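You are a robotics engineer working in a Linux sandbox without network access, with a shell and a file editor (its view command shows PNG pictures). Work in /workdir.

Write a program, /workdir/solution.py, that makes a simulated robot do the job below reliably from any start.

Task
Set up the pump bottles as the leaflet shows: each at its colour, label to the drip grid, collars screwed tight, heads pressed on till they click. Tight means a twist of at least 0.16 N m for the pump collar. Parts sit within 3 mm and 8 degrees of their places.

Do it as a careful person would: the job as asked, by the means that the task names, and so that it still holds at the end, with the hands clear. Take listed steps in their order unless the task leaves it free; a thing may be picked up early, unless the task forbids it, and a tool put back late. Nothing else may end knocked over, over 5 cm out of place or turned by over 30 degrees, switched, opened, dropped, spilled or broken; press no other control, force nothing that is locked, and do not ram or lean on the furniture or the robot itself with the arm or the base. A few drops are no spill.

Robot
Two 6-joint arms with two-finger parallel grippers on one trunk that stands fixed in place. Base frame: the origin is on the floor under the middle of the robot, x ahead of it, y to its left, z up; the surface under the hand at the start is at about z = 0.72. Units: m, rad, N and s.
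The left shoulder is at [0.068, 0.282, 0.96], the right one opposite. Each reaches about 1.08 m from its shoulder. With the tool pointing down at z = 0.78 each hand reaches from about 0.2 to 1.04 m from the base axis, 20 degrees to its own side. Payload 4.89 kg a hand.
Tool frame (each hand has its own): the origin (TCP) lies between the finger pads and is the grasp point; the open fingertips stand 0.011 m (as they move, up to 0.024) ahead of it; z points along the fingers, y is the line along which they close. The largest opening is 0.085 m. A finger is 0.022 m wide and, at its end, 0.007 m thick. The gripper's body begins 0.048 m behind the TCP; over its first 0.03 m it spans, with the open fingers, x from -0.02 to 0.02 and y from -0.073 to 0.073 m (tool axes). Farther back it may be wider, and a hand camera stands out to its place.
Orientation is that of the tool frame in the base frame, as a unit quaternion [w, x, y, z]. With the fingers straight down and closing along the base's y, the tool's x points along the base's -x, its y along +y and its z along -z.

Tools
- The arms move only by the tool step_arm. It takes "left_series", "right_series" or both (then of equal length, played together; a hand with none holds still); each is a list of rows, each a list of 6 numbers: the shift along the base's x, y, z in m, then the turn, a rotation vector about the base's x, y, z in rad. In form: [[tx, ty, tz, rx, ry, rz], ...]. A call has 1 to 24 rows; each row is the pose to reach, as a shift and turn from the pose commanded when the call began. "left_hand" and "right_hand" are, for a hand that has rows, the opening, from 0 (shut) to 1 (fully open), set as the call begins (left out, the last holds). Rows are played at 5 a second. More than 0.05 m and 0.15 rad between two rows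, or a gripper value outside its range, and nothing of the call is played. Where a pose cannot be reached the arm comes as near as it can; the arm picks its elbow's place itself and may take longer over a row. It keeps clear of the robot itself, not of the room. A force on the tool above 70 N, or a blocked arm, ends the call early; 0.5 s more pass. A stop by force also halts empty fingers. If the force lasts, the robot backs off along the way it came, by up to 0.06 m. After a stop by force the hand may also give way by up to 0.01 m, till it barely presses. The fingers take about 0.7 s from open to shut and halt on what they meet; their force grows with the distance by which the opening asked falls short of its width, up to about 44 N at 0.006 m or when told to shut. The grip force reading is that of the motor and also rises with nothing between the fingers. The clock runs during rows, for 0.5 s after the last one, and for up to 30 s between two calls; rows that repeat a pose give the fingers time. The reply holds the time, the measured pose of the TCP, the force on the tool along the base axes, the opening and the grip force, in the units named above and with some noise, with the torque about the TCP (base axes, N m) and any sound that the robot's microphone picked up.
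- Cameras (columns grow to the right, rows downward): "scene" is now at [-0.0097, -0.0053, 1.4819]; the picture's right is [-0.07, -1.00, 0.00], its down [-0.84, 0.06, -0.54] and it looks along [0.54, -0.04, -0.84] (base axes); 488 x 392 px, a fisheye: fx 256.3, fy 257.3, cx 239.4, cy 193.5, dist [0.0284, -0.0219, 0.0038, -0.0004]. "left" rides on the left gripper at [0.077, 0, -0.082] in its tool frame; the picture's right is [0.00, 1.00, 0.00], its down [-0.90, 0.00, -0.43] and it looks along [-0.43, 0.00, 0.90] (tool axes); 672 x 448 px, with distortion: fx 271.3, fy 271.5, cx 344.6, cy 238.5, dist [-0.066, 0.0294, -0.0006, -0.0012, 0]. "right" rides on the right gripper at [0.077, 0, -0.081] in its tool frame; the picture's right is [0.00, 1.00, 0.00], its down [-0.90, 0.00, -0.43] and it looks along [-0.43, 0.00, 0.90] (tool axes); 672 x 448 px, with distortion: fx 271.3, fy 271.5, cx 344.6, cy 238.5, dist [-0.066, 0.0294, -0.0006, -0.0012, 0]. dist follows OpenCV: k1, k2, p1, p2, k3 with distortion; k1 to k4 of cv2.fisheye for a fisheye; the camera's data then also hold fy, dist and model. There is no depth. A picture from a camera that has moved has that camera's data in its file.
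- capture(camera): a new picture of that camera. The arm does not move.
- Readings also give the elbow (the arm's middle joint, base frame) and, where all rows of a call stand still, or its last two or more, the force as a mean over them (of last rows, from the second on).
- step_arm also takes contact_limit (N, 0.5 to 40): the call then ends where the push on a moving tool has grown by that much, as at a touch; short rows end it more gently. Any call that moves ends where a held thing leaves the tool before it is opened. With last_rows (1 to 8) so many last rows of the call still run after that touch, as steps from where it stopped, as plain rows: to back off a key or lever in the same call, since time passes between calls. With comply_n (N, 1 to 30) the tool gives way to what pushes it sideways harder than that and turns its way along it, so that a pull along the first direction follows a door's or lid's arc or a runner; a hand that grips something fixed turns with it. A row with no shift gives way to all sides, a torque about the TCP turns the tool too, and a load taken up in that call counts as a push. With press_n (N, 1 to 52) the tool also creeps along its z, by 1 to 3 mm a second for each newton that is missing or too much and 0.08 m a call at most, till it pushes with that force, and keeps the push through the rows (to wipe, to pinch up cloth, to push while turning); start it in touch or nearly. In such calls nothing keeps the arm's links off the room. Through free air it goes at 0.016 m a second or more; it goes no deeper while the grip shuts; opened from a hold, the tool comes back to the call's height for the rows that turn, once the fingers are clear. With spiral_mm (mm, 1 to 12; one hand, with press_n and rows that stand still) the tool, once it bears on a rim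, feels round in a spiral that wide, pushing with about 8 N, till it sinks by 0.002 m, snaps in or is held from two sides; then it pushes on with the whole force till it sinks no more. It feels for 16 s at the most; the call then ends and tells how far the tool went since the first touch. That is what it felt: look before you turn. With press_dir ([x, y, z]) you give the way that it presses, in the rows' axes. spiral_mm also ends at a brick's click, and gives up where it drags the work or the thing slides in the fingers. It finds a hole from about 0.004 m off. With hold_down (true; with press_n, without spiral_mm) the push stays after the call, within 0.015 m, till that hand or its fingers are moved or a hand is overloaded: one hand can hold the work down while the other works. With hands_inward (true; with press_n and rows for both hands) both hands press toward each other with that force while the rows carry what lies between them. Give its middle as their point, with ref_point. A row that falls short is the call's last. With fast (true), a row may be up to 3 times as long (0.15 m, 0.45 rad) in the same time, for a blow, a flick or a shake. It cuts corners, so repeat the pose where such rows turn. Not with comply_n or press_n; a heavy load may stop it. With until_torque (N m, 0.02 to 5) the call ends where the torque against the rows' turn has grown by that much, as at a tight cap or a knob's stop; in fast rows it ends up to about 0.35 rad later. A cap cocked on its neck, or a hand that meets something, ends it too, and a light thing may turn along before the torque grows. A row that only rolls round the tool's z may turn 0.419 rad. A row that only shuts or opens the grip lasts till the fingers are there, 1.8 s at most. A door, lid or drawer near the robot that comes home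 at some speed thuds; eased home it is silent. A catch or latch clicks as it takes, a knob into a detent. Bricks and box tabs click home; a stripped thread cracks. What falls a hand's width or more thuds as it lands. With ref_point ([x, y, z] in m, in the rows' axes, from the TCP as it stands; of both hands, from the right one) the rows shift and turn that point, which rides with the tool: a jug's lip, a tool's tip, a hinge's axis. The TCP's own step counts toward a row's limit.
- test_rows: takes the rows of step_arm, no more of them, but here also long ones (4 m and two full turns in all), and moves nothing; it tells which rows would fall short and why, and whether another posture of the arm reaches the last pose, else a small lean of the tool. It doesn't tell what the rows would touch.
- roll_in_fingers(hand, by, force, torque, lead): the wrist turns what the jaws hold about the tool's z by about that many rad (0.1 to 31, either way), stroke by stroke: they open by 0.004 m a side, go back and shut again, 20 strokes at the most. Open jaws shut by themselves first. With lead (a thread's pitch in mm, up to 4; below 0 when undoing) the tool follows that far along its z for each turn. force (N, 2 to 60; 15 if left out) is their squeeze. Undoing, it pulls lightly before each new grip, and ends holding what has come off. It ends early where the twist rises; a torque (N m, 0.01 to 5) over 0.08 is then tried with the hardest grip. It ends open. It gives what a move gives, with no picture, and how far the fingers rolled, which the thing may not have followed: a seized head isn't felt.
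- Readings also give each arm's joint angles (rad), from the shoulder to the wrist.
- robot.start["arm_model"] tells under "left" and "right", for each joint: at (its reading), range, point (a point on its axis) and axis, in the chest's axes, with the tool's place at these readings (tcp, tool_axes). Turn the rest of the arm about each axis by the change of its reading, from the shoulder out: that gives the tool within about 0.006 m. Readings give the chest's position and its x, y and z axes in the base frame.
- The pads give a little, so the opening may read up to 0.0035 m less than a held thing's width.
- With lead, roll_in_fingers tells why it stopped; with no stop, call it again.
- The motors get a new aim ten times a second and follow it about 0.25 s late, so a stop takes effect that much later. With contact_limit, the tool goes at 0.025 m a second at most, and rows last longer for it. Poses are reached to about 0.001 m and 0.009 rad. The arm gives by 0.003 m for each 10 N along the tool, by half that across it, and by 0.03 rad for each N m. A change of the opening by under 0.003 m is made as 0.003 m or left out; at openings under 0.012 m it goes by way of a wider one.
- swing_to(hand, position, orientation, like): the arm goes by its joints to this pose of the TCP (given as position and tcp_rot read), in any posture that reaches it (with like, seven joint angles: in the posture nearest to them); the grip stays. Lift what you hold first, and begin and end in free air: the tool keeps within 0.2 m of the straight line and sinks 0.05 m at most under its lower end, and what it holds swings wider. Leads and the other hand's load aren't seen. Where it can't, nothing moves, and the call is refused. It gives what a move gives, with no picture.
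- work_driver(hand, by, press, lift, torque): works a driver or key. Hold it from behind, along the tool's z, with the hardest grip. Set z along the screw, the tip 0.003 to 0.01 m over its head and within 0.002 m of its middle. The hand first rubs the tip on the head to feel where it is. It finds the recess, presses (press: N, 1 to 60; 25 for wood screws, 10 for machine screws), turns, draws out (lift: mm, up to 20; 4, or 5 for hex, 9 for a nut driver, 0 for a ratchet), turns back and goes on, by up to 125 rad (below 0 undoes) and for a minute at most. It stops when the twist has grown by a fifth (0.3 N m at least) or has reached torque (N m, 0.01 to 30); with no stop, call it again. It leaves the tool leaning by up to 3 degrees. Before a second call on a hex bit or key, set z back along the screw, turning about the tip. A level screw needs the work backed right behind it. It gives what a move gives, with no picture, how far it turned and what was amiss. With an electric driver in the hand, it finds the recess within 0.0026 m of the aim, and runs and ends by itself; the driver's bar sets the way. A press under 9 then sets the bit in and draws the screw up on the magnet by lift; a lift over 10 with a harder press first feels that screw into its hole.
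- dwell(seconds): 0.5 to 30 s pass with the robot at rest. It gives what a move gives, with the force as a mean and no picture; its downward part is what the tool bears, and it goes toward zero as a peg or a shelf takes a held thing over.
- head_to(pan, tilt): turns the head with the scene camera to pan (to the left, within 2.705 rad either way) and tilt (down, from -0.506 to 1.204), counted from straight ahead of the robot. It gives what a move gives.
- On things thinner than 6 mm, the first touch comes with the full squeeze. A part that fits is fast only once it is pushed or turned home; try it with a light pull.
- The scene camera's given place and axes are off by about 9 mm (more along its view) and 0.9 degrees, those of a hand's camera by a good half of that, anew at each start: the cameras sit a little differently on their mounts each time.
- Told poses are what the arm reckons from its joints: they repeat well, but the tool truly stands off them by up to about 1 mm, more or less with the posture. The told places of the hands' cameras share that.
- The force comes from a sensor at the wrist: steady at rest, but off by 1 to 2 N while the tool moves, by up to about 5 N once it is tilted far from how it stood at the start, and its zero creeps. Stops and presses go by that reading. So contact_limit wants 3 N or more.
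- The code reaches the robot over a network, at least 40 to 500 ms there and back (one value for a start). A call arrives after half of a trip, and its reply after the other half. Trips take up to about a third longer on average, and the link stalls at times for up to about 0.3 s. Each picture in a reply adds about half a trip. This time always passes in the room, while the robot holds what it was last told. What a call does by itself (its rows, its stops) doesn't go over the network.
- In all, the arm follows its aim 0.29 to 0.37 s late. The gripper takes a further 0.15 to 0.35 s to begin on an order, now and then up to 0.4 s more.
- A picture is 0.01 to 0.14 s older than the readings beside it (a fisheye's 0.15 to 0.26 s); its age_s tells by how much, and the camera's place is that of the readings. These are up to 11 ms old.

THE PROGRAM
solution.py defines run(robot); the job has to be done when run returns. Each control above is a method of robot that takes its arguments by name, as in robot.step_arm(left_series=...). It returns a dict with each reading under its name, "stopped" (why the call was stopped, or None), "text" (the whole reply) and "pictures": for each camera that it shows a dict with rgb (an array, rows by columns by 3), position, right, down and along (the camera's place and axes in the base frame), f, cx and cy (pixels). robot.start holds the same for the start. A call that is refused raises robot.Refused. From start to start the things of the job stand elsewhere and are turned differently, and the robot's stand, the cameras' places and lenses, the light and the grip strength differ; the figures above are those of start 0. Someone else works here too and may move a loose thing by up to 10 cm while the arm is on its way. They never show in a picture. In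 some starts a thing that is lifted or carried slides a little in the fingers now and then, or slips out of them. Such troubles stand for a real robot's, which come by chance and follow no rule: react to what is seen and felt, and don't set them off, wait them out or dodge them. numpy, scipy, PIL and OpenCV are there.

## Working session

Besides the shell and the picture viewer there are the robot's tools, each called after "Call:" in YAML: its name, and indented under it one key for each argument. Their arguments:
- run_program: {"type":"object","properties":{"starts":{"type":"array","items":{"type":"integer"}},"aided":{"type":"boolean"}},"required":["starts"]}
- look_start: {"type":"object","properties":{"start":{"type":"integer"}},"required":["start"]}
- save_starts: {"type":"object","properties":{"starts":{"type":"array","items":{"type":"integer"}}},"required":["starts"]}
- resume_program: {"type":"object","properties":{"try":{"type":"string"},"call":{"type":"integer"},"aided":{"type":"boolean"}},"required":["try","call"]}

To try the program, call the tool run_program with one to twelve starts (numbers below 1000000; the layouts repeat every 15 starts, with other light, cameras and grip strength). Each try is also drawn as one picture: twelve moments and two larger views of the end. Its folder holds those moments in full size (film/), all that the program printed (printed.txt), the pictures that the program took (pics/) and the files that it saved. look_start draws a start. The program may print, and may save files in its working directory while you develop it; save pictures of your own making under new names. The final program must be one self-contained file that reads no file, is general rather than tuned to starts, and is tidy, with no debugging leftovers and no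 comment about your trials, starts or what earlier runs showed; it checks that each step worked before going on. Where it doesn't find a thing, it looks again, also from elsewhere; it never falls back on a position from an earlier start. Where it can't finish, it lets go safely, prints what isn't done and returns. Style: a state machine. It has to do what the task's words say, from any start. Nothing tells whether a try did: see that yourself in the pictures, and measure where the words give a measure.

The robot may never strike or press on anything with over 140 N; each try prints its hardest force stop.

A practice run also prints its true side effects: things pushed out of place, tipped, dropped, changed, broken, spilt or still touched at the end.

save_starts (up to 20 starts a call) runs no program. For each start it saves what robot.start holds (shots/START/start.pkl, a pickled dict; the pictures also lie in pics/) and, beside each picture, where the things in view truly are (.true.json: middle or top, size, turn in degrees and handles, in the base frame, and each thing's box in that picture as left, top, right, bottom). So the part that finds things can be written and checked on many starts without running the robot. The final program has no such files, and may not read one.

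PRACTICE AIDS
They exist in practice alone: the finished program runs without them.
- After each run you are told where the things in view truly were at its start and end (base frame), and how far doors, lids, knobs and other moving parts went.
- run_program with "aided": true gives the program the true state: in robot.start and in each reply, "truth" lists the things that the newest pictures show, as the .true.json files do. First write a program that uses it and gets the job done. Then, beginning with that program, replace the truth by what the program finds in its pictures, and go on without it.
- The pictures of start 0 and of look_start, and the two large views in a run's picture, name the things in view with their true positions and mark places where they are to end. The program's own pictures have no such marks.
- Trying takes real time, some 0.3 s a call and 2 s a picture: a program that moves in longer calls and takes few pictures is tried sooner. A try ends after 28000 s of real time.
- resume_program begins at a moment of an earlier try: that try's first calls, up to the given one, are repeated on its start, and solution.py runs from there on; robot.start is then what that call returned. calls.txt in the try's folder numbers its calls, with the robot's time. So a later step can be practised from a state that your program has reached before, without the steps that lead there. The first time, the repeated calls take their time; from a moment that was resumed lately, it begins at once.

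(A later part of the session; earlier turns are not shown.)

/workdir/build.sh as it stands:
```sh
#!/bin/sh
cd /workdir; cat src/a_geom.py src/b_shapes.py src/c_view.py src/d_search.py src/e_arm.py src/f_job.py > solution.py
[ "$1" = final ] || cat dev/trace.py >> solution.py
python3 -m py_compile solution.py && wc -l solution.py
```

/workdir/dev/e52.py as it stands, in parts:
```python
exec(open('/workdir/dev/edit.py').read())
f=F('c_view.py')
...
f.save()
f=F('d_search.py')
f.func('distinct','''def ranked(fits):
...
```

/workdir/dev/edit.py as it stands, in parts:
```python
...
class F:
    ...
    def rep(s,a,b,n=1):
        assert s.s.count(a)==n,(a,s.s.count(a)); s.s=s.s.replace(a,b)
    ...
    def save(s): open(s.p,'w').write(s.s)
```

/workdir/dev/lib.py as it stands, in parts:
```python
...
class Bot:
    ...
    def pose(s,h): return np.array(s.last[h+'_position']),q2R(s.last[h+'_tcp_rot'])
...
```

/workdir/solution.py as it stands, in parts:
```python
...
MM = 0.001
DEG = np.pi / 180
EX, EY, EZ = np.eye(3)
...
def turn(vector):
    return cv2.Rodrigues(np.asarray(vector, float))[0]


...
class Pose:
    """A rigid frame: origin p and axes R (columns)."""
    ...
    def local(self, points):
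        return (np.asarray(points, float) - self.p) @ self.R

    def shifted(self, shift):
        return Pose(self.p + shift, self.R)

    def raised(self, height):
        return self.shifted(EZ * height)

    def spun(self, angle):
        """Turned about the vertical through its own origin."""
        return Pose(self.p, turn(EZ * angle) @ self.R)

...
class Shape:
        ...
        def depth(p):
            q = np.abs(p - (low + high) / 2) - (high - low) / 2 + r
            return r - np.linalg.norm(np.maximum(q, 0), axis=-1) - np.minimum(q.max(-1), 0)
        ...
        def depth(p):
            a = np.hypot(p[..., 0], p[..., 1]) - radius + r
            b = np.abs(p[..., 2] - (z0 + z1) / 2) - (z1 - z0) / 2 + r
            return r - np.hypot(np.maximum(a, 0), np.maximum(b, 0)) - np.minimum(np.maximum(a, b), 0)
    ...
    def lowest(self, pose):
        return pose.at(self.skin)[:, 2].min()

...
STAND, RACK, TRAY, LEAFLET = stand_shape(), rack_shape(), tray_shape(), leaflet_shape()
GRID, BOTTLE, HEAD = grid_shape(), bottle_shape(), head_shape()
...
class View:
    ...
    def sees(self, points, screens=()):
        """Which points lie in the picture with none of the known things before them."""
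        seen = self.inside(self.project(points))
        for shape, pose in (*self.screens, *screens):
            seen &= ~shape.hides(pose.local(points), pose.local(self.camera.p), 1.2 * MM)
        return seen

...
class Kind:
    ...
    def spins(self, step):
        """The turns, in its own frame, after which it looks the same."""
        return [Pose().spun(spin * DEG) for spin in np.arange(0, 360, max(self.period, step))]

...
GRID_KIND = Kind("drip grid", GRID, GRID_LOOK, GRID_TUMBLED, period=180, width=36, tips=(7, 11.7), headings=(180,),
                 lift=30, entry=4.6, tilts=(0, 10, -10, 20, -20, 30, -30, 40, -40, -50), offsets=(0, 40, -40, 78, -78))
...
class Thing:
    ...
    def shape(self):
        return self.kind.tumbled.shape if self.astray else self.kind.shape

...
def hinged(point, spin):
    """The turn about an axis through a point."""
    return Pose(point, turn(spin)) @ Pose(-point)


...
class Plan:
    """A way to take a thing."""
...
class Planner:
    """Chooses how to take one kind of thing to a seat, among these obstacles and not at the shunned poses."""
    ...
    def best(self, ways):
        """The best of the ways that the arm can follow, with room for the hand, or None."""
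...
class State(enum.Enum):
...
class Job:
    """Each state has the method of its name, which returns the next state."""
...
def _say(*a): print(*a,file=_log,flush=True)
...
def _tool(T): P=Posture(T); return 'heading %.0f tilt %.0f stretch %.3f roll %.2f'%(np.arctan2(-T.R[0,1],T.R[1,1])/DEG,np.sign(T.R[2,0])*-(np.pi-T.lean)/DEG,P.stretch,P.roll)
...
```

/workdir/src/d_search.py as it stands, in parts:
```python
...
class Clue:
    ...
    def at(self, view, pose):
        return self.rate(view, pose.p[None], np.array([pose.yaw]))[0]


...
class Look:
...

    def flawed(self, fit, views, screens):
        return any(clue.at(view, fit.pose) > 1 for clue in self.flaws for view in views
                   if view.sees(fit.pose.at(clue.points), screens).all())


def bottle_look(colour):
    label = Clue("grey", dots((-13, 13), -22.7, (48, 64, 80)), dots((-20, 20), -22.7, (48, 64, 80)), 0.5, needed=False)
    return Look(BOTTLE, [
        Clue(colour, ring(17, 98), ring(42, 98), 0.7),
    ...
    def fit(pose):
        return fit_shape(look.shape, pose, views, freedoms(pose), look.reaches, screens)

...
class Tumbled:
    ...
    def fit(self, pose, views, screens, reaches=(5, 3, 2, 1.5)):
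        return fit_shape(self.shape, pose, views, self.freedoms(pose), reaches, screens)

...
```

View /workdir/runs/066_start128/film.png

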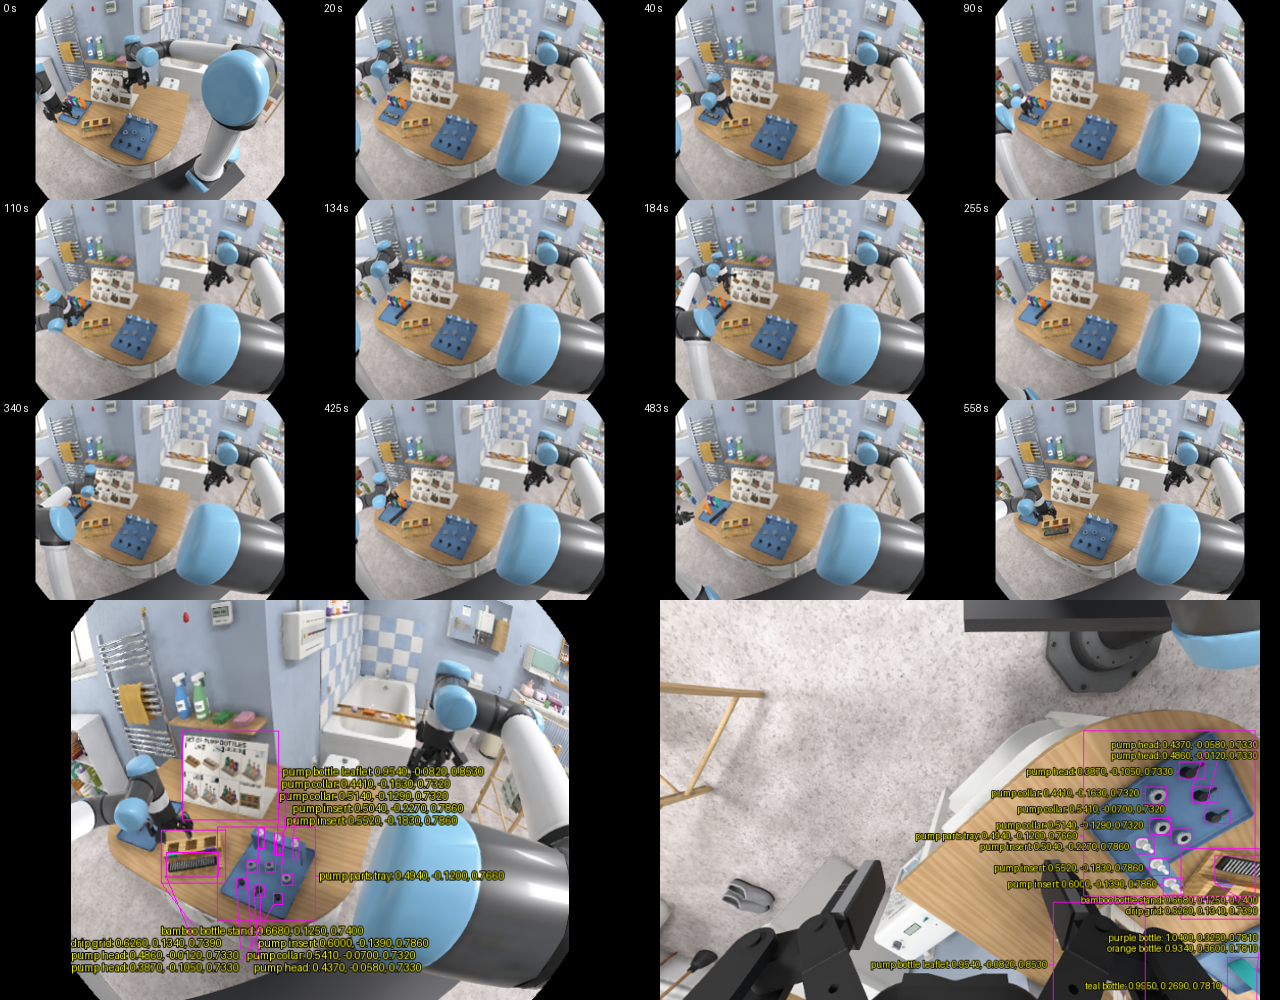

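```bash
cd /workdir && cp -r src backup/src_066 && cat src/b_shapes.py; cat dev/z5.py; cat dev/base.py
```

```text
# ----------------------------------------------------------------------------------------------
# The things of the job. Each stands on its frame's origin; label, spout and grid face its -y.
# ----------------------------------------------------------------------------------------------

TABLE_Z = 0.720
TRAY_Z = TABLE_Z + 4 * MM
RACK_Z = TABLE_Z + 93 * MM
POCKET_X = (-75.0, 0.0, 75.0)
POCKET_Y = 32.15
GRID_Y = -43.0
STAND_FLOOR = 12.0
STAND_TOP = 40.0
BAR_PITCH = 9.31
BOTTLE_HEIGHT = 114.0
COLLAR_SEAT, THREAD_START = 102.0, 110.8
HEAD_SEAT, STEM_TOP = 136.0, 145.0
THREAD_LEAD = 3 * MM / (2 * np.pi)
RACK_SPAN = 130.0
COLOURS = ("teal", "orange", "purple")


def stand_shape():
    s = Shape(4)
    s.block((-117, -2, 0), (117, 69, STAND_TOP))
    s.block((-117, -68.7, 0), (117, 69, STAND_FLOOR))
    s.block((-100.5, GRID_Y - 23.5, 0), (100.5, GRID_Y + 23.5, 16.6))
    s.block((-95.8, GRID_Y - 18.8, STAND_FLOOR), (95.8, GRID_Y + 18.8, 30), hollow=True)
    for x in POCKET_X:
        s.block((x - 23.2, POCKET_Y - 23.2, STAND_FLOOR), (x + 23.2, POCKET_Y + 23.2, 60), hollow=True)
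        s.rectangle((x, POCKET_Y, STAND_TOP), (23.2, 0, 0), (0, 23.2, 0))
        s.rectangle((x, 1.87, STAND_TOP + 0.2), (20, 0, 0), (0, 4.27, 0))
        s.line((x - 19, -2.4, 24.4), (x + 19, -2.4, 24.4))
        for side in (-20, 20):
            s.line((x + side, -2.4, 24.4), (x + side, -2.4, STAND_TOP))
    s.line((-117, 69, STAND_TOP), (117, 69, STAND_TOP))
    for side in (-117, 117):
        s.line((side, -2, STAND_TOP), (side, 69, STAND_TOP))
        s.line((side, -68.7, STAND_FLOOR), (side, -2, STAND_FLOOR))
    s.rectangle((0, GRID_Y, 16.6), (95.8, 0, 0), (0, 18.8, 0))
    s.rectangle((0, GRID_Y, 16.6), (100.5, 0, 0), (0, 23.5, 0))
    return s


def grid_shape():
    s = Shape(6)
    s.rounded_block((-94, -18.1, 0), (94, 18.1, 13.8), 2.5)
    for x in np.arange(-9, 10) * BAR_PITCH:
        s.rectangle((x, 0, 13.8), (2.35, 0, 0), (0, 15.5, 0))
    return s


def bottle_shape():
    s = Shape(3)
    s.rounded_block((-22.55, -22.55, 0), (22.55, 22.55, 98.2), 5.4)
    s.rectangle((0, -22.7, 64), (16.6, 0, 0), (0, 0, 21.15))
    s.spacing = 1.5 * MM
    s.drum(97, BOTTLE_HEIGHT, 12)
    s.drum(98, 120, 8, hollow=True)
    s.circle(BOTTLE_HEIGHT, 8)
    s.circle(BOTTLE_HEIGHT - 0.3, 12)
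    s.line((0, 0, 100), (0, 0, 113), 12)
    return s


def insert_shape(whole=True):
    """Its origin is under the flange, where it hangs in the rack or in a bottle."""
    s = Shape(1.5)
    for bottom, top, radius in ((0, 3, 12), (0, 17, 7), (14, 31, 3.5), (-29, 2, 7.25), (-84, -26, 2.3)):
        if whole or bottom >= 0:
            s.rounded_drum(bottom, top, radius, 1)
    return s


def collar_shape(whole=True):
    """Its side mirrors what is around it, so an upright one is best placed by its top alone."""
    s = Shape(1.5)
    s.drum(0, 17, 15.15)
    s.drum(-1, 30, 7.3, hollow=True)
    s.circle(17, 15.15)
    s.circle(17, 7.3)
    if whole:
        s.drum(0, 16, 16.1)
        s.drum(-1, 15, 12.6, hollow=True)
        s.circle(0, 16.1)
        s.circle(0, 12.6)
    return s


def head_shape():
    s = Shape(1.5)
    s.drum(0, 17, 10.35, 1.25)
    s.circle(17, 10.35, 1.25, 1)
    s.circle(0, 10.35, 0.5, -1)
    s.circle(0, 3.8)
    s.line((0, 0, 0), (0, 0, 15.75), 10.35)
    s.block((-2.8, -27, 10.4), (2.8, 0, 16), 2.8)
    s.line((0, -11, 13.2), (0, -23.5, 13.2), 2.8)
    s.line((0, -24, 12.9), (0, -27.5, 10.25), 2.8)
    s.line((-2.5, -28.4, 10.25), (2.5, -28.4, 10.25))
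    return s


def rack_shape():
    """The bridge in which the inserts hang; its origin is on its top."""
    s = Shape()
    s.block((-95, -18, -12), (95, 18, -1.5))
    for side in (-91, 91):
        s.block((side - 4, -18, -89), (side + 4, 18, -1.5))
    return s


def tray_shape():
    """Its rim."""
    s = Shape(4)
    s.block((-120, -140, 0), (120, 140, 15.5))
    s.block((-116, -136, -5), (116, 136, 40), hollow=True)
    s.rectangle((0, 0, 15.7), (120, 0, 0), (0, 140, 0), trim=12)
    return s


def leaflet_shape():
    """A card that leans back; its origin is under its foot."""
    s = Shape(10)
    s.wedge((-210, 0, 0), (210, 153, 265))
    s.rectangle((0, 76.5, 133.5), (210, 0, 0), (0, 76.5, 131.5))
    return s


def fingertip(opening):
    """How far the fingertips stand ahead of the TCP at this opening."""
    link = 57.15 * MM
    return 24.3 * MM - link + np.sqrt(link ** 2 - (opening / 2 - 5.2 * MM) ** 2)


@lru_cache
def gripper_shape(opening, with_camera=False):
    """In the tool's frame."""
    s = Shape()
    if with_camera:
        s.block((30, -25, -115), (100, 25, -65))
    half, tip = opening / 2 / MM, fingertip(opening) / MM
    for side in (-1, 1):
        for width, inner, outer, back, front in ((11, half, half + 7.5, tip - 38, tip),
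                                                 (8, half + 1, half + 13.5, tip - 50, tip - 7),
                                                 (19, half + 2, half + 17, tip - 60, tip - 42),
                                                 (19, min(half + 2, half / 2 + 9), 70, tip - 100, tip - 54)):
            s.block((-width, min(side * inner, side * outer), back), (width, max(side * inner, side * outer), front))
    s.block((-30, -40, -130), (30, 40, -68))
    return s


STAND, RACK, TRAY, LEAFLET = stand_shape(), rack_shape(), tray_shape(), leaflet_shape()
GRID, BOTTLE, HEAD = grid_shape(), bottle_shape(), head_shape()
INSERT, INSERT_TOP = insert_shape(), insert_shape(whole=False)
COLLAR, COLLAR_TOP = collar_shape(), collar_shape(whole=False)
exec(open('/workdir/dev/base.py').read()); exec(open('/workdir/src/f_job.py').read())
def views(run,r):
    L=[int(l.split()[0][1:]) for l in open(f'/workdir/runs/{run}/trace.txt') if l.rstrip().endswith(' look')]
    return [mkview(runpic(run,c),Pose(*r['mount'])) for c in [c for c in L if c<=r['call']][-r['n']:]]
def screens(r): return [(globals()[a.split('+')[0]],Pose(p,R)) for a,p,R in r['screens']]
if __name__=='__main__':
  print(GRID.low,GRID.high)
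  for run,ks in (('065_start128',(0,0,1,2)),('023_start16',(0,1))):
    recs=pickle.load(open(f'/workdir/runs/{run}/tumbled.pkl','rb'))
    for k in ks:
        r=recs[k]; V=views(run,r); S=screens(r); t=time.time()
        if r['shape']!='GRID': continue
        F=GRID_TUMBLED.find(V,r['centre'],r['radius'],S,[Pose(p,R) for p,R in r['hints']])
        print(run,k,'%.0fs'%(time.time()-t),[(fmt(f.pose),f.pose.at(GRID.middle).round(3),f.pose.R[:,2].round(2),f.count,round(f.support,2)) for f in F],[x[2] for x in r['found']],flush=True)
import sys,glob,os,json,pickle,time
sys.path.insert(0,'/workdir/dev')
for _f in sorted(glob.glob('/workdir/src/[a-e]_*.py')): exec(open(_f).read())
from util import load,save
def fmt(p): return '%s yaw %.2f lean %.2f'%((p.p*1e3).round(2),p.yaw/DEG,p.lean/DEG)
CAM=Pose([0.07675,0,-0.0814],Rotation.from_matrix(np.array([[0,1,0],[-0.9026,0,-0.4305],[-0.4305,0,0.9026]]).T).as_matrix())
def mkview(path,mount=Pose(),w=0.085):
    v=View(load(path),mount); v.screens=[(gripper_shape(w),v.told@CAM.inverse())]; return v
def tile(ims,cols):
    h=max(i.shape[0] for i in ims); w=max(i.shape[1] for i in ims); rows=(len(ims)+cols-1)//cols
    W=np.zeros((rows*h,cols*w,3),'u1')
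    for k,i in enumerate(ims): W[(k//cols)*h:(k//cols)*h+i.shape[0],(k%cols)*w:(k%cols)*w+i.shape[1]]=i
    return W
def draw(view,items,scale=3,crop=None):
    im=cv2.resize(view.rgb.astype('u1'),None,fx=scale,fy=scale,interpolation=cv2.INTER_CUBIC); allp=[]
    for it in items:
        pts,px,nr=view.outline(it[0],it[1],it[2] if len(it)>2 else ())
        if not len(px): continue
        allp.append(px); off,st=view.find_edges(px,nr,1.5)
        for p,o,s in zip(px,off,st):
            q=(p+0.5)*scale-0.5
            cv2.circle(im,(int(q[0]*8),int(q[1]*8)),7,(0,255,0) if abs(o)<0.8 and s>7 else (255,0,0),-1,cv2.LINE_AA,3)
    if crop=='auto' and allp:
        a=np.vstack(allp); lo=np.maximum(a.min(0)-12,0).astype(int); hi=(a.max(0)+12).astype(int); crop=(*lo,*hi)
    if crop is not None and crop!='auto': im=im[crop[1]*scale:crop[3]*scale,crop[0]*scale:crop[2]*scale]
    return im
M13=Pose(np.array([-1.46,1.66,-3.3])*MM,turn(np.array([-0.18,-0.06,-0.89])*DEG))
def runpic(run,call):
    """picture file of the look with this call number in the trace"""
    d=glob.glob(f'/workdir/runs/{run}*')[0]
    looks=[int(l.split()[0][1:]) for l in open(d+'/trace.txt') if l.rstrip().endswith(' look')]
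    return sorted(glob.glob(d+'/pics/*left.png'),key=lambda p:int(os.path.basename(p).split('_')[0]))[1:][looks.index(int(call))]
import re
def mount(s):
    if s==13: return M13
    mp,mR,sp,sR=pickle.load(open(f'/tmp/mo{s}.pkl','rb')); return Pose(mp,mR)
def looks(run,pat):
    L=open(f'/workdir/runs/{run}/trace.txt').read().split('\n')
    return [[int(m.split()[0][1:]) for m in L[i+1:i+7] if m.endswith(' look')][0] for i,l in enumerate(L) if re.match(pat,l)]
def runmount(run):
    f=f'/tmp/mount_{run}.pkl'
    if not os.path.exists(f):
        L=open(glob.glob(f'/workdir/runs/{run}*')[0]+'/trace.txt').read().split('TAKE_STOCK')[0]
        V=[mkview(runpic(run,c)) for c in re.findall(r'#(\d+) look',L)][-10:]
        m=re.search(r'find STAND\+0 \S+ \[ *(\S+) +(\S+) +\S+ *\] y(\S+)',L)
        fit=calibrate_mount(V,Pose.upright(float(m[1])*MM,float(m[2])*MM,TABLE_Z,float(m[3])*DEG))
        pickle.dump((V[0].mount.p,V[0].mount.R),open(f,'wb'))
    return Pose(*pickle.load(open(f,'rb')))
```

```bash
cd /workdir && cat src/a_geom.py
```

```text
"""Sets up the pump bottles in their stand: drip grid, bottles, inserts, collars and heads.

The left arm does the work and finds everything with its own camera. Things are spotted by their
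colours and placed by fitting their known shapes to the edges in the pictures.

The job is a state machine (class Job). It surveys the table, calibrates the camera on the stand and
reads the colours of its tabs. Each step of the leaflet then runs through

    CHOOSE -> APPROACH -> GRASP -> CARRY -> SEAT -> VERIFY

and counts as done only once VERIFY has seen it so. A collar also passes TIGHTEN, which measures the
twist; a head is pressed until it clicks. The other states deal with things that have been moved,
have slipped or lie where the hand has no room.
"""

import enum
import itertools
from collections import Counter
from copy import copy
from dataclasses import dataclass, replace
from functools import cached_property, lru_cache

import cv2
import numpy as np
from scipy.optimize import least_squares
from scipy.spatial.distance import cdist
from scipy.spatial.transform import Rotation

MM = 0.001
DEG = np.pi / 180
EX, EY, EZ = np.eye(3)


# ----------------------------------------------------------------------------------------------
# Geometry
# ----------------------------------------------------------------------------------------------

def unit(v):
    return v / np.maximum(np.linalg.norm(v, axis=-1, keepdims=True), 1e-12)


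def turn(vector):
    return cv2.Rodrigues(np.asarray(vector, float))[0]


def turn_of(matrix):
    return Rotation.from_matrix(matrix).as_rotvec()


def ramp(value, low, high):
    return np.clip((value - low) / (high - low), 0, 1)


def wrap(angle, period=2 * np.pi):
    return (angle + period / 2) % period - period / 2


def lattice(xs, ys, zs):
    return np.stack(np.meshgrid(xs, ys, zs), -1).reshape(-1, 3).astype(float)


class Pose:
    """A rigid frame: origin p and axes R (columns)."""

    def __init__(self, p=(0, 0, 0), R=np.eye(3)):
        self.p, self.R = np.array(p, float), np.array(R, float)

    @staticmethod
    def upright(x, y, z, yaw=0.0):
        return Pose((x, y, z), turn(EZ * yaw))

    def __matmul__(self, other):
        return Pose(self.at(other.p), self.R @ other.R)

    def inverse(self):
        return Pose(-self.p @ self.R, self.R.T)

    def at(self, local):
        return np.asarray(local, float) @ self.R.T + self.p

    def local(self, points):
        return (np.asarray(points, float) - self.p) @ self.R

    def shifted(self, shift):
        return Pose(self.p + shift, self.R)

    def raised(self, height):
        return self.shifted(EZ * height)

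    def spun(self, angle):
        """Turned about the vertical through its own origin."""
        return Pose(self.p, turn(EZ * angle) @ self.R)

    def twisted(self, twist):
        """Moved by a twist: the shift of the base's origin, then a rotation vector."""
        spin, at = twist[3:], self.p
        return Pose(at + twist[:3] + np.cross(spin, at), turn(spin) @ self.R)

    @property
    def yaw(self):
        return np.arctan2(self.R[1, 0] - self.R[0, 1], self.R[0, 0] + self.R[1, 1])

    @property
    def lean(self):
        return np.arccos(np.clip(self.R[2, 2], -1, 1))

    def distance(self, other):
        return np.linalg.norm(self.p - other.p)

    def level_distance(self, other):
        return np.linalg.norm(self.p[:2] - other.p[:2])

    def angle(self, other):
        return np.linalg.norm(turn_of(self.R @ other.R.T))


def slide(direction, spread):
    """A freedom of a fit: a shift along a direction, with its expected spread."""
    return np.r_[direction, 0, 0, 0] * spread


def swing(axis, pivot, spread):
    """A freedom of a fit: a turn about an axis through a pivot, with its expected spread."""
    return np.r_[np.cross(pivot, axis), axis] * spread


# ----------------------------------------------------------------------------------------------
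# Shapes: edges to look for, and solids that hide them (given in mm)
# ----------------------------------------------------------------------------------------------

class Shape:
    def __init__(self, spacing=2.0):
        self.spacing = spacing * MM             # between the points of an edge
        self.grain = max(spacing, 4) * MM       # between the points of its skin
        self.points, self.tangents, self.facings = np.zeros((3, 0, 3))
        self.radii = np.zeros(0)
        self.solids, self.hollows = [], []
        self.low, self.high = np.full(3, np.inf), np.full(3, -np.inf)

    def _add(self, points, tangents, radius=0.0, facing=(0, 0, 0)):
        self.points = np.vstack([self.points, points])
        self.tangents = np.vstack([self.tangents, np.broadcast_to(tangents, points.shape)])
        self.facings = np.vstack([self.facings, np.broadcast_to(facing, points.shape)])
        self.radii = np.r_[self.radii, np.full(len(points), radius)]

    def line(self, a, b, radius=0.0, facing=(0, 0, 0)):
        """A sharp edge or, with a radius, the outlines of a rod (of its quarter that faces one way)."""
        a, b = np.array(a) * MM, np.array(b) * MM
        n = max(1, int(np.linalg.norm(b - a) / self.spacing + 0.37))
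        points = a + np.outer((np.arange(n) + 1) / (n + 1), b - a)
        for side in ((1, -1) if radius else (0,)):
            self._add(points, unit(b - a), side * radius * MM, facing)

    def rectangle(self, middle, a, b, trim=1.0):
        middle, a, b = (np.array(v, float) for v in (middle, a, b))
        for along, across in ((a, b), (b, a)):
            along = along - unit(along) * trim
            for side in (-1, 1):
                self.line(middle + side * across - along, middle + side * across + along)

    def circle(self, z, radius, rounding=0.0, upward=1):
        """A sharp circular edge or, with a rounding, the outlines of the rounded upper or lower edge of a drum."""
        n = max(16, 4 * int(1.57 * radius * MM / self.spacing + 0.63))
        angle = (np.arange(n) + 0.5) * 2 * np.pi / n
        outward = np.c_[np.cos(angle), np.sin(angle), np.zeros(n)]
        points = (outward * (radius - rounding) + EZ * (z - upward * rounding)) * MM
        for side in ((1, -1) if rounding else (0,)):
            self._add(points, np.cross(EZ, outward), side * rounding * MM, abs(side) * unit(outward + EZ * upward))

    def _solid(self, depth, low, high, hollow):
        (self.hollows if hollow else self.solids).append(depth)
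        if not hollow:
            self.low, self.high = np.minimum(self.low, low), np.maximum(self.high, high)

    def block(self, low, high, rounding=0.0, hollow=False):
        low, high, r = np.array(low) * MM, np.array(high) * MM, rounding * MM

        def depth(p):
            q = np.abs(p - (low + high) / 2) - (high - low) / 2 + r
            return r - np.linalg.norm(np.maximum(q, 0), axis=-1) - np.minimum(q.max(-1), 0)
        self._solid(depth, low, high, hollow)

    def rounded_block(self, low, high, rounding):
        """A solid block with its outline."""
        self.block(low, high, rounding)
        middle, half = np.add(low, high) / 2, np.subtract(high, low) / 2 - rounding
        for axis, first, second in itertools.product(range(3), (-1, 1), (-1, 1)):
            facing, along = np.roll([0, first, second], axis), np.eye(3)[axis]
            self.line(middle + (facing - along) * half, middle + (facing + along) * half, rounding, unit(facing))

    def drum(self, z0, z1, radius, rounding=0.0, hollow=False):
        z0, z1, radius, r = z0 * MM, z1 * MM, radius * MM, rounding * MM

        def depth(p):
            a = np.hypot(p[..., 0], p[..., 1]) - radius + r
            b = np.abs(p[..., 2] - (z0 + z1) / 2) - (z1 - z0) / 2 + r
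            return r - np.hypot(np.maximum(a, 0), np.maximum(b, 0)) - np.minimum(np.maximum(a, b), 0)
        self._solid(depth, (-radius, -radius, z0), (radius, radius, z1), hollow)

    def rounded_drum(self, z0, z1, radius, rounding):
        """A solid drum with its outline."""
        self.drum(z0, z1, radius, rounding)
        self.circle(z0, radius, rounding, -1)
        self.circle(z1, radius, rounding, 1)
        self.line((0, 0, z0 + rounding), (0, 0, z1 - rounding), radius)

    def wedge(self, low, high):
        """The half of a block that lies under the slope from its lower front edge to its upper back edge."""
        low, high = np.array(low) * MM, np.array(high) * MM
        self.block(low / MM, high / MM)
        self.hollows.append(lambda p: (p - low) @ unit(np.cross(EX, high - low)))

    def depth(self, points):
        """How deep points lie inside the shape; below zero, how far outside."""
        depth = np.max([solid(points) for solid in self.solids], axis=0)
        for hollow in self.hollows:
            depth = np.minimum(depth, -hollow(points))
        return depth

    @property
    def middle(self):
        return (self.low + self.high) / 2

    @cached_property
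    def skin(self):
        """Points spread over the shape's surface."""
        points = lattice(*(np.linspace(a, b, int((b - a) / self.grain) + 2) for a, b in zip(self.low, self.high)))
        return points[np.abs(self.depth(points) - self.grain / 4) < self.grain / 2]

    def lowest(self, pose):
        return pose.at(self.skin)[:, 2].min()

    def edges(self, eye):
        """The edge points that show from a point of the shape's own frame, and their directions."""
        sight = eye - self.points
        sight = sight - self.tangents * np.sum(sight * self.tangents, 1, keepdims=True)
        sine = np.clip(np.abs(self.radii) / np.linalg.norm(sight, axis=1), 0, 1)[:, None]
        aside = np.cross(self.tangents, unit(sight)) * np.sign(self.radii)[:, None]
        outward = aside * np.sqrt(1 - sine ** 2) + unit(sight) * sine
        points = self.points + np.abs(self.radii)[:, None] * outward
        shown = np.sum((outward - 0.7 * self.facings) * self.facings, 1) >= 0
        shown &= ~self.hides(points, eye, -0.15 * MM)
        return points[shown], self.tangents[shown]

    def hides(self, points, eye, margin):
        """Which points have this shape, grown by a margin, between them and the eye."""
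        ray = eye - points
        ray = np.where(np.abs(ray) < 1e-9, 1e-9, ray)
        pad = max(margin, 0)
        a, b = (self.low - pad - points) / ray, (self.high + pad - points) / ray
        near, far = np.maximum(np.minimum(a, b).max(1), 0), np.minimum(np.maximum(a, b).min(1), 1)
        crossing = np.flatnonzero(near < far)
        steps = near[crossing, None] + (far - near)[crossing, None] * np.linspace(0, 1, 28) ** 1.6
        depth = self.depth(points[crossing, None] + steps[..., None] * ray[crossing, None])
        hidden = np.zeros(len(points), bool)
        hidden[crossing] = depth.max(1) > -margin
        return hidden


class Assembly:
    """Shapes that move as one, each with its pose in their common frame."""

    def __init__(self, parts):
        self.parts = parts
        self.middle = np.mean([place.at(shape.middle) for shape, place in parts], 0)

    def edges(self, eye):
        edges = [shape.edges(place.local(eye)) for shape, place in self.parts]
        points = np.vstack([place.at(points) for (_, place), (points, _) in zip(self.parts, edges)])
        tangents = np.vstack([tangents @ place.R.T for (_, place), (_, tangents) in zip(self.parts, edges)])
        owners = np.repeat(np.arange(len(edges)), [len(points) for points, _ in edges])
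        shown = np.ones(len(points), bool)
        for number, (shape, place) in enumerate(self.parts):
            others = shown & (owners != number)
            shown[others] = ~shape.hides(place.local(points[others]), place.local(eye), 0.6 * MM)
        return points[shown], tangents[shown]
```

```bash
cd /workdir && cat dev/edit.py dev/mkx.sh && python3 - <<'E'
exec(open('dev/edit.py').read())
f=F('d_search.py')
f.rep('''    def flawed(self, fit, views, screens):
        return any(clue.at(view, fit.pose) > 1 for clue in self.flaws for view in views
                   if view.sees(fit.pose.at(clue.points), screens).all())
''','''    def flawed(self, fit, views, screens):
        """Whether a fit follows the print of the leaflet, and so lies within it, or shows one of the flaws."""
        middle = fit.pose.at(self.shape.middle)
        if any(shape is LEAFLET and shape.depth(pose.local(middle)) > 0 for shape, pose in screens):
            return True
        return any(clue.at(view, fit.pose) > 1 for clue in self.flaws for view in views
                   if view.sees(fit.pose.at(clue.points), screens).all())
''')
f.save()
E
cat > dev/x_edge.py <<'E'


# experiment: the grid is first let fall on its edge (or face), then recovered
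ROLL,LEAN=90,25
_plan0,_sd,_ch,_ts=Planner.plan,Job.set_down,Job.choose,Job.take_stock
_x=[0]
def _ways(s,pose):
    kind=s.kind; end,side,top=GRID.high
    for tilt,tips,sgn,spin in itertools.product((-60,-50),(2,7),(1,-1),kind.spins(180)):
        grip=Pose().spun(np.pi)@kind.grip(0,tilt,tips).shifted(EX*(end-10*MM))
        on=Pose(R=turn(EX*sgn*ROLL*DEG)); on=on.raised(-GRID.lowest(on))
        yield Plan(tilt/10+tips/3,pose@spin,grip,2*side,Pose(),slant=hinged(EX*end,EY*LEAN*DEG)@on)
def _plan1(s,pose):
    if not _x[0] and s.kind is GRID_KIND:
        p=s.best(_ways(s,pose)); _say('X plan',p and _tool(p.take)); return p
    return _plan0(s,pose)
def _sd1(s):
    r=_sd(s)
    if not _x[0] and r is State.CHOOSE: _x[0]=1; return State.LOOK_AROUND
    return r
def _ts1(s):
    s.visits[State.TAKE_STOCK]=2; return _ts(s)
Planner.plan,Job.set_down=_plan1,_sd1
Job.choose=lambda s: State.DONE if s.steps[0].done else _ch(s)
E
dev/mkx.sh dev/x_edge.py; tail -30 solution.py | head -5
```

```text
import re
class F:
    def __init__(s,p): s.p='/workdir/src/'+p; s.s=open(s.p).read()
    def rep(s,a,b,n=1):
        assert s.s.count(a)==n,(a,s.s.count(a)); s.s=s.s.replace(a,b)
    def method(s,name,new):
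        m=re.search(r'(    @staticmethod\n|    @property\n)?    def %s\(.*?(?=\n    def |\n    @|\n    # ----|\n\ndef |\n\n@|\n\n[A-Zc])'%name,s.s,re.S); assert m,name
        s.s=s.s[:m.start()]+new+s.s[m.end()+(0 if new else 1):]
    def func(s,name,new):
        m=re.search(r'^def %s\(.*?(?=\n\n\n)'%name,s.s,re.S|re.M); assert m,name
        s.s=s.s[:m.start()]+new.rstrip('\n')+s.s[m.end():]
    def save(s): open(s.p,'w').write(s.s)
#!/bin/sh
# mkx.sh FILE: solution.py = library + experiment
cat /workdir/src/[a-f]_*.py "$1" > /workdir/solution.py
        arm.move(within_reach(arm.pose.raised(max(CLEAR_Z - arm.pose.p[2], 0.04))))
        return State.DONE


def run(robot):
```

```bash
cd /workdir && ./build.sh && cat dev/x_edge.py >> solution.py && python3 -m py_compile solution.py
```

```text
2200 solution.py
```

Call:
run_program:
  starts: [0,2,5,7]

```text
start 0: the program ran to its end; ended at 231 s after 72 calls; force stops 0; side effects: none; picture: runs/067_start0/film.png
truly, at the start (base frame, m): bamboo bottle stand middle [0.717, 0.12, 0.74], turned -105.0 degrees; teal bottle middle [1.03, 0.301, 0.781], turned -129.0 degrees; pump insert middle [0.604, -0.129, 0.786], turned -134.0 degrees; orange bottle middle [0.984, 0.244, 0.781], turned -129.0 degrees; pump insert middle [0.559, -0.176, 0.786], turned -134.0 degrees; purple bottle middle [1.075, 0.357, 0.781], turned -129.0 degrees; pump insert middle [0.513, -0.222, 0.786], turned -134.0 degrees; drip grid middle [0.936, 0.376, 0.731], turned -129.0 degrees; pump collar middle [0.542, -0.064, 0.732], turned -134.0 degrees; pump head middle [0.485, -0.009, 0.733], turned -134.0 degrees; pump collar middle [0.509, -0.116, 0.732], turned 106.0 degrees; pump head middle [0.437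, -0.057, 0.733], turned -134.0 degrees; pump collar middle [0.447, -0.162, 0.732], turned -134.0 degrees; pump head middle [0.39, -0.106, 0.733], turned -134.0 degrees; pump parts tray middle [0.498, -0.116, 0.766], turned -134.0 degrees
truly, at the end (base frame, m): bamboo bottle stand middle [0.713, 0.115, 0.74], turned -104.0 degrees; teal bottle middle [1.03, 0.301, 0.781], turned -129.0 degrees; pump insert middle [0.604, -0.129, 0.786], turned -134.0 degrees; orange bottle middle [0.984, 0.244, 0.781], turned -129.0 degrees; pump insert middle [0.559, -0.176, 0.786], turned -134.0 degrees; purple bottle middle [1.075, 0.357, 0.781], turned -129.0 degrees; pump insert middle [0.513, -0.222, 0.786], turned -134.0 degrees; drip grid middle [0.672, 0.126, 0.739], turned -105.0 degrees; pump collar middle [0.542, -0.064, 0.732], turned -134.0 degrees; pump head middle [0.485, -0.009, 0.733], turned -134.0 degrees; pump collar middle [0.509, -0.116, 0.732], turned 106.0 degrees; pump head middle [0.437, -0.057, 0.733], turned -134.0 degrees; pump collar middle [0.447, -0.162, 0.732], turned -134.0 degrees; pump head middle [0.39, -0.106, 0.733], turned -134.0 degrees; pump parts tray middle [0.498, -0.116, 0.766], turned -134.0 degrees; pump bottle leaflet middle [0.92, -0.138, 0.853], turned -135.0 degrees
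Not done: teal bottle at its tab; orange bottle at its tab; purple bottle at its tab; insert in the teal bottle; insert in the orange bottle; insert in the purple bottle; collar tight on the teal bottle; collar tight on the orange bottle; collar tight on the purple bottle; head clicked onto the teal bottle; head clicked onto the orange bottle; head clicked onto the purple bottle

start 2: the program ran to its end; ended at 216 s after 72 calls; force stops 0; side effects: none; picture: runs/067_start2/film.png
truly, at the start (base frame, m): bamboo bottle stand middle [0.734, 0.083, 0.74], turned -115.0 degrees; teal bottle middle [1.036, 0.275, 0.781], turned -139.0 degrees; pump insert middle [0.604, -0.139, 0.786], turned -137.0 degrees; orange bottle middle [0.981, 0.227, 0.781], turned -139.0 degrees; pump insert middle [0.556, -0.183, 0.786], turned -137.0 degrees; purple bottle middle [1.091, 0.322, 0.781], turned -139.0 degrees; pump insert middle [0.509, -0.227, 0.786], turned -137.0 degrees; drip grid middle [0.957, 0.365, 0.731], turned -139.0 degrees; pump collar middle [0.545, -0.071, 0.732], turned -137.0 degrees; pump head middle [0.491, -0.013, 0.733], turned -137.0 degrees; pump collar middle [0.557, -0.124, 0.732], turned 130.0 degrees; pump head middle [0.441, -0.059, 0.733], turned -137.0 degrees; pump collar middle [0.445, -0.164, 0.732], turned -137.0 degrees; pump head middle [0.391, -0.105, 0.733], turned -137.0 degrees; pump parts tray middle [0.499, -0.121, 0.766], turned -137.0 degrees; pump bottle leaflet middle [0.963, -0.143, 0.853], turned -138.0 degrees
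truly, at the end (base frame, m): bamboo bottle stand middle [0.734, 0.083, 0.74], turned -115.0 degrees; teal bottle middle [1.036, 0.275, 0.781], turned -139.0 degrees; pump insert middle [0.604, -0.139, 0.786], turned -137.0 degrees; orange bottle middle [0.981, 0.227, 0.781], turned -139.0 degrees; pump insert middle [0.556, -0.183, 0.786], turned -137.0 degrees; purple bottle middle [1.091, 0.322, 0.781], turned -139.0 degrees; pump insert middle [0.509, -0.227, 0.786], turned -137.0 degrees; drip grid middle [0.696, 0.101, 0.739], turned -115.0 degrees; pump collar middle [0.545, -0.071, 0.732], turned -137.0 degrees; pump head middle [0.491, -0.013, 0.733], turned -137.0 degrees; pump collar middle [0.557, -0.124, 0.732], turned 130.0 degrees; pump head middle [0.441, -0.059, 0.733], turned -137.0 degrees; pump collar middle [0.445, -0.164, 0.732], turned -137.0 degrees; pump head middle [0.391, -0.105, 0.733], turned -137.0 degrees; pump parts tray middle [0.499, -0.121, 0.766], turned -137.0 degrees; pump bottle leaflet middle [0.963, -0.143, 0.853], turned -138.0 degrees
Not done: teal bottle at its tab; orange bottle at its tab; purple bottle at its tab; insert in the teal bottle; insert in the orange bottle; insert in the purple bottle; collar tight on the teal bottle; collar tight on the orange bottle; collar tight on the purple bottle; head clicked onto the teal bottle; head clicked onto the orange bottle; head clicked onto the purple bottle

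start 5: the program ran to its end; ended at 542 s after 164 calls; force stops 0; side effects: none; picture: runs/067_start5/film.png
truly, at the start (base frame, m): bamboo bottle stand middle [0.704, 0.102, 0.74], turned -143.0 degrees; teal bottle middle [0.963, 0.247, 0.781], turned -140.0 degrees; pump insert middle [0.599, -0.129, 0.786], turned -133.0 degrees; orange bottle middle [0.908, 0.2, 0.781], turned -140.0 degrees; pump insert middle [0.555, -0.176, 0.786], turned -133.0 degrees; purple bottle middle [1.018, 0.294, 0.781], turned -140.0 degrees; pump insert middle [0.511, -0.224, 0.786], turned -133.0 degrees; drip grid middle [0.902, 0.334, 0.731], turned -104.0 degrees; pump collar middle [0.534, -0.065, 0.732], turned -133.0 degrees; pump head middle [0.476, -0.011, 0.733], turned -133.0 degrees; pump collar middle [0.488, -0.115, 0.732], turned -133.0 degrees; pump head middle [0.43, -0.062, 0.733], turned -133.0 degrees; pump collar middle [0.442, -0.165, 0.732], turned -133.0 degrees; pump head middle [0.384, -0.112, 0.733], turned -133.0 degrees; pump parts tray middle [0.492, -0.119, 0.766], turned -133.0 degrees; empty bottle tray middle [0.924, 0.293, 0.728], turned -140.0 degrees
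truly, at the end (base frame, m): bamboo bottle stand middle [0.704, 0.102, 0.74], turned -143.0 degrees; teal bottle middle [0.963, 0.248, 0.781], turned -139.0 degrees; pump insert middle [0.599, -0.129, 0.786], turned -133.0 degrees; orange bottle middle [0.907, 0.2, 0.781], turned -139.0 degrees; pump insert middle [0.555, -0.176, 0.786], turned -133.0 degrees; purple bottle middle [1.018, 0.295, 0.781], turned -139.0 degrees; pump insert middle [0.511, -0.224, 0.786], turned -133.0 degrees; drip grid middle [0.871, 0.333, 0.731], turned -101.0 degrees; pump collar middle [0.534, -0.065, 0.732], turned -133.0 degrees; pump head middle [0.476, -0.011, 0.733], turned -133.0 degrees; pump collar middle [0.488, -0.115, 0.732], turned -133.0 degrees; pump head middle [0.43, -0.062, 0.733], turned -133.0 degrees; pump collar middle [0.442, -0.165, 0.732], turned -133.0 degrees; pump head middle [0.384, -0.112, 0.733], turned -133.0 degrees; empty bottle tray middle [0.924, 0.293, 0.728], turned -139.0 degrees
Not done: drip grid in its frame; teal bottle at its tab; orange bottle at its tab; purple bottle at its tab; insert in the teal bottle; insert in the orange bottle; insert in the purple bottle; collar tight on the teal bottle; collar tight on the orange bottle; collar tight on the purple bottle; head clicked onto the teal bottle; head clicked onto the orange bottle; head clicked onto the purple bottle

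start 7: the program ran to its end; ended at 228 s after 72 calls; force stops 0; side effects: none; picture: runs/067_start7/film.png
truly, at the start (base frame, m): bamboo bottle stand middle [0.769, 0.067, 0.74], turned -127.0 degrees; teal bottle middle [1.027, 0.215, 0.781], turned -136.0 degrees; pump insert middle [0.64, -0.167, 0.786], turned -131.0 degrees; orange bottle middle [0.974, 0.165, 0.781], turned -136.0 degrees; pump insert middle [0.598, -0.216, 0.786], turned -131.0 degrees; purple bottle middle [1.079, 0.266, 0.781], turned -136.0 degrees; pump insert middle [0.555, -0.265, 0.786], turned -131.0 degrees; drip grid middle [0.943, 0.302, 0.731], turned -136.0 degrees; pump collar middle [0.575, -0.106, 0.732], turned -131.0 degrees; pump head middle [0.515, -0.054, 0.733], turned -131.0 degrees; pump collar middle [0.53, -0.157, 0.732], turned -131.0 degrees; pump head middle [0.47, -0.105, 0.733], turned -131.0 degrees; pump collar middle [0.485, -0.209, 0.732], turned -131.0 degrees; pump head middle [0.425, -0.156, 0.733], turned -131.0 degrees; pump parts tray middle [0.534, -0.161, 0.766], turned -131.0 degrees
truly, at the end (base frame, m): bamboo bottle stand middle [0.769, 0.067, 0.74], turned -127.0 degrees; teal bottle middle [1.027, 0.215, 0.781], turned -136.0 degrees; pump insert middle [0.64, -0.167, 0.786], turned -131.0 degrees; orange bottle middle [0.974, 0.165, 0.781], turned -136.0 degrees; pump insert middle [0.598, -0.216, 0.786], turned -131.0 degrees; purple bottle middle [1.079, 0.266, 0.781], turned -136.0 degrees; pump insert middle [0.555, -0.265, 0.786], turned -131.0 degrees; drip grid middle [0.735, 0.093, 0.739], turned 53.0 degrees; pump collar middle [0.575, -0.106, 0.732], turned -131.0 degrees; pump head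 middle [0.515, -0.054, 0.733], turned -131.0 degrees; pump collar middle [0.53, -0.157, 0.732], turned -131.0 degrees; pump head middle [0.47, -0.105, 0.733], turned -131.0 degrees; pump collar middle [0.485, -0.209, 0.732], turned -131.0 degrees; pump head middle [0.425, -0.156, 0.733], turned -131.0 degrees; empty bottle tray middle [0.985, 0.258, 0.728], turned -136.0 degrees; pump bottle leaflet middle [0.986, -0.138, 0.853], turned -130.0 degrees
Not done: teal bottle at its tab; orange bottle at its tab; purple bottle at its tab; insert in the teal bottle; insert in the orange bottle; insert in the purple bottle; collar tight on the teal bottle; collar tight on the orange bottle; collar tight on the purple bottle; head clicked onto the teal bottle; head clicked onto the orange bottle; head clicked onto the purple bottle
```

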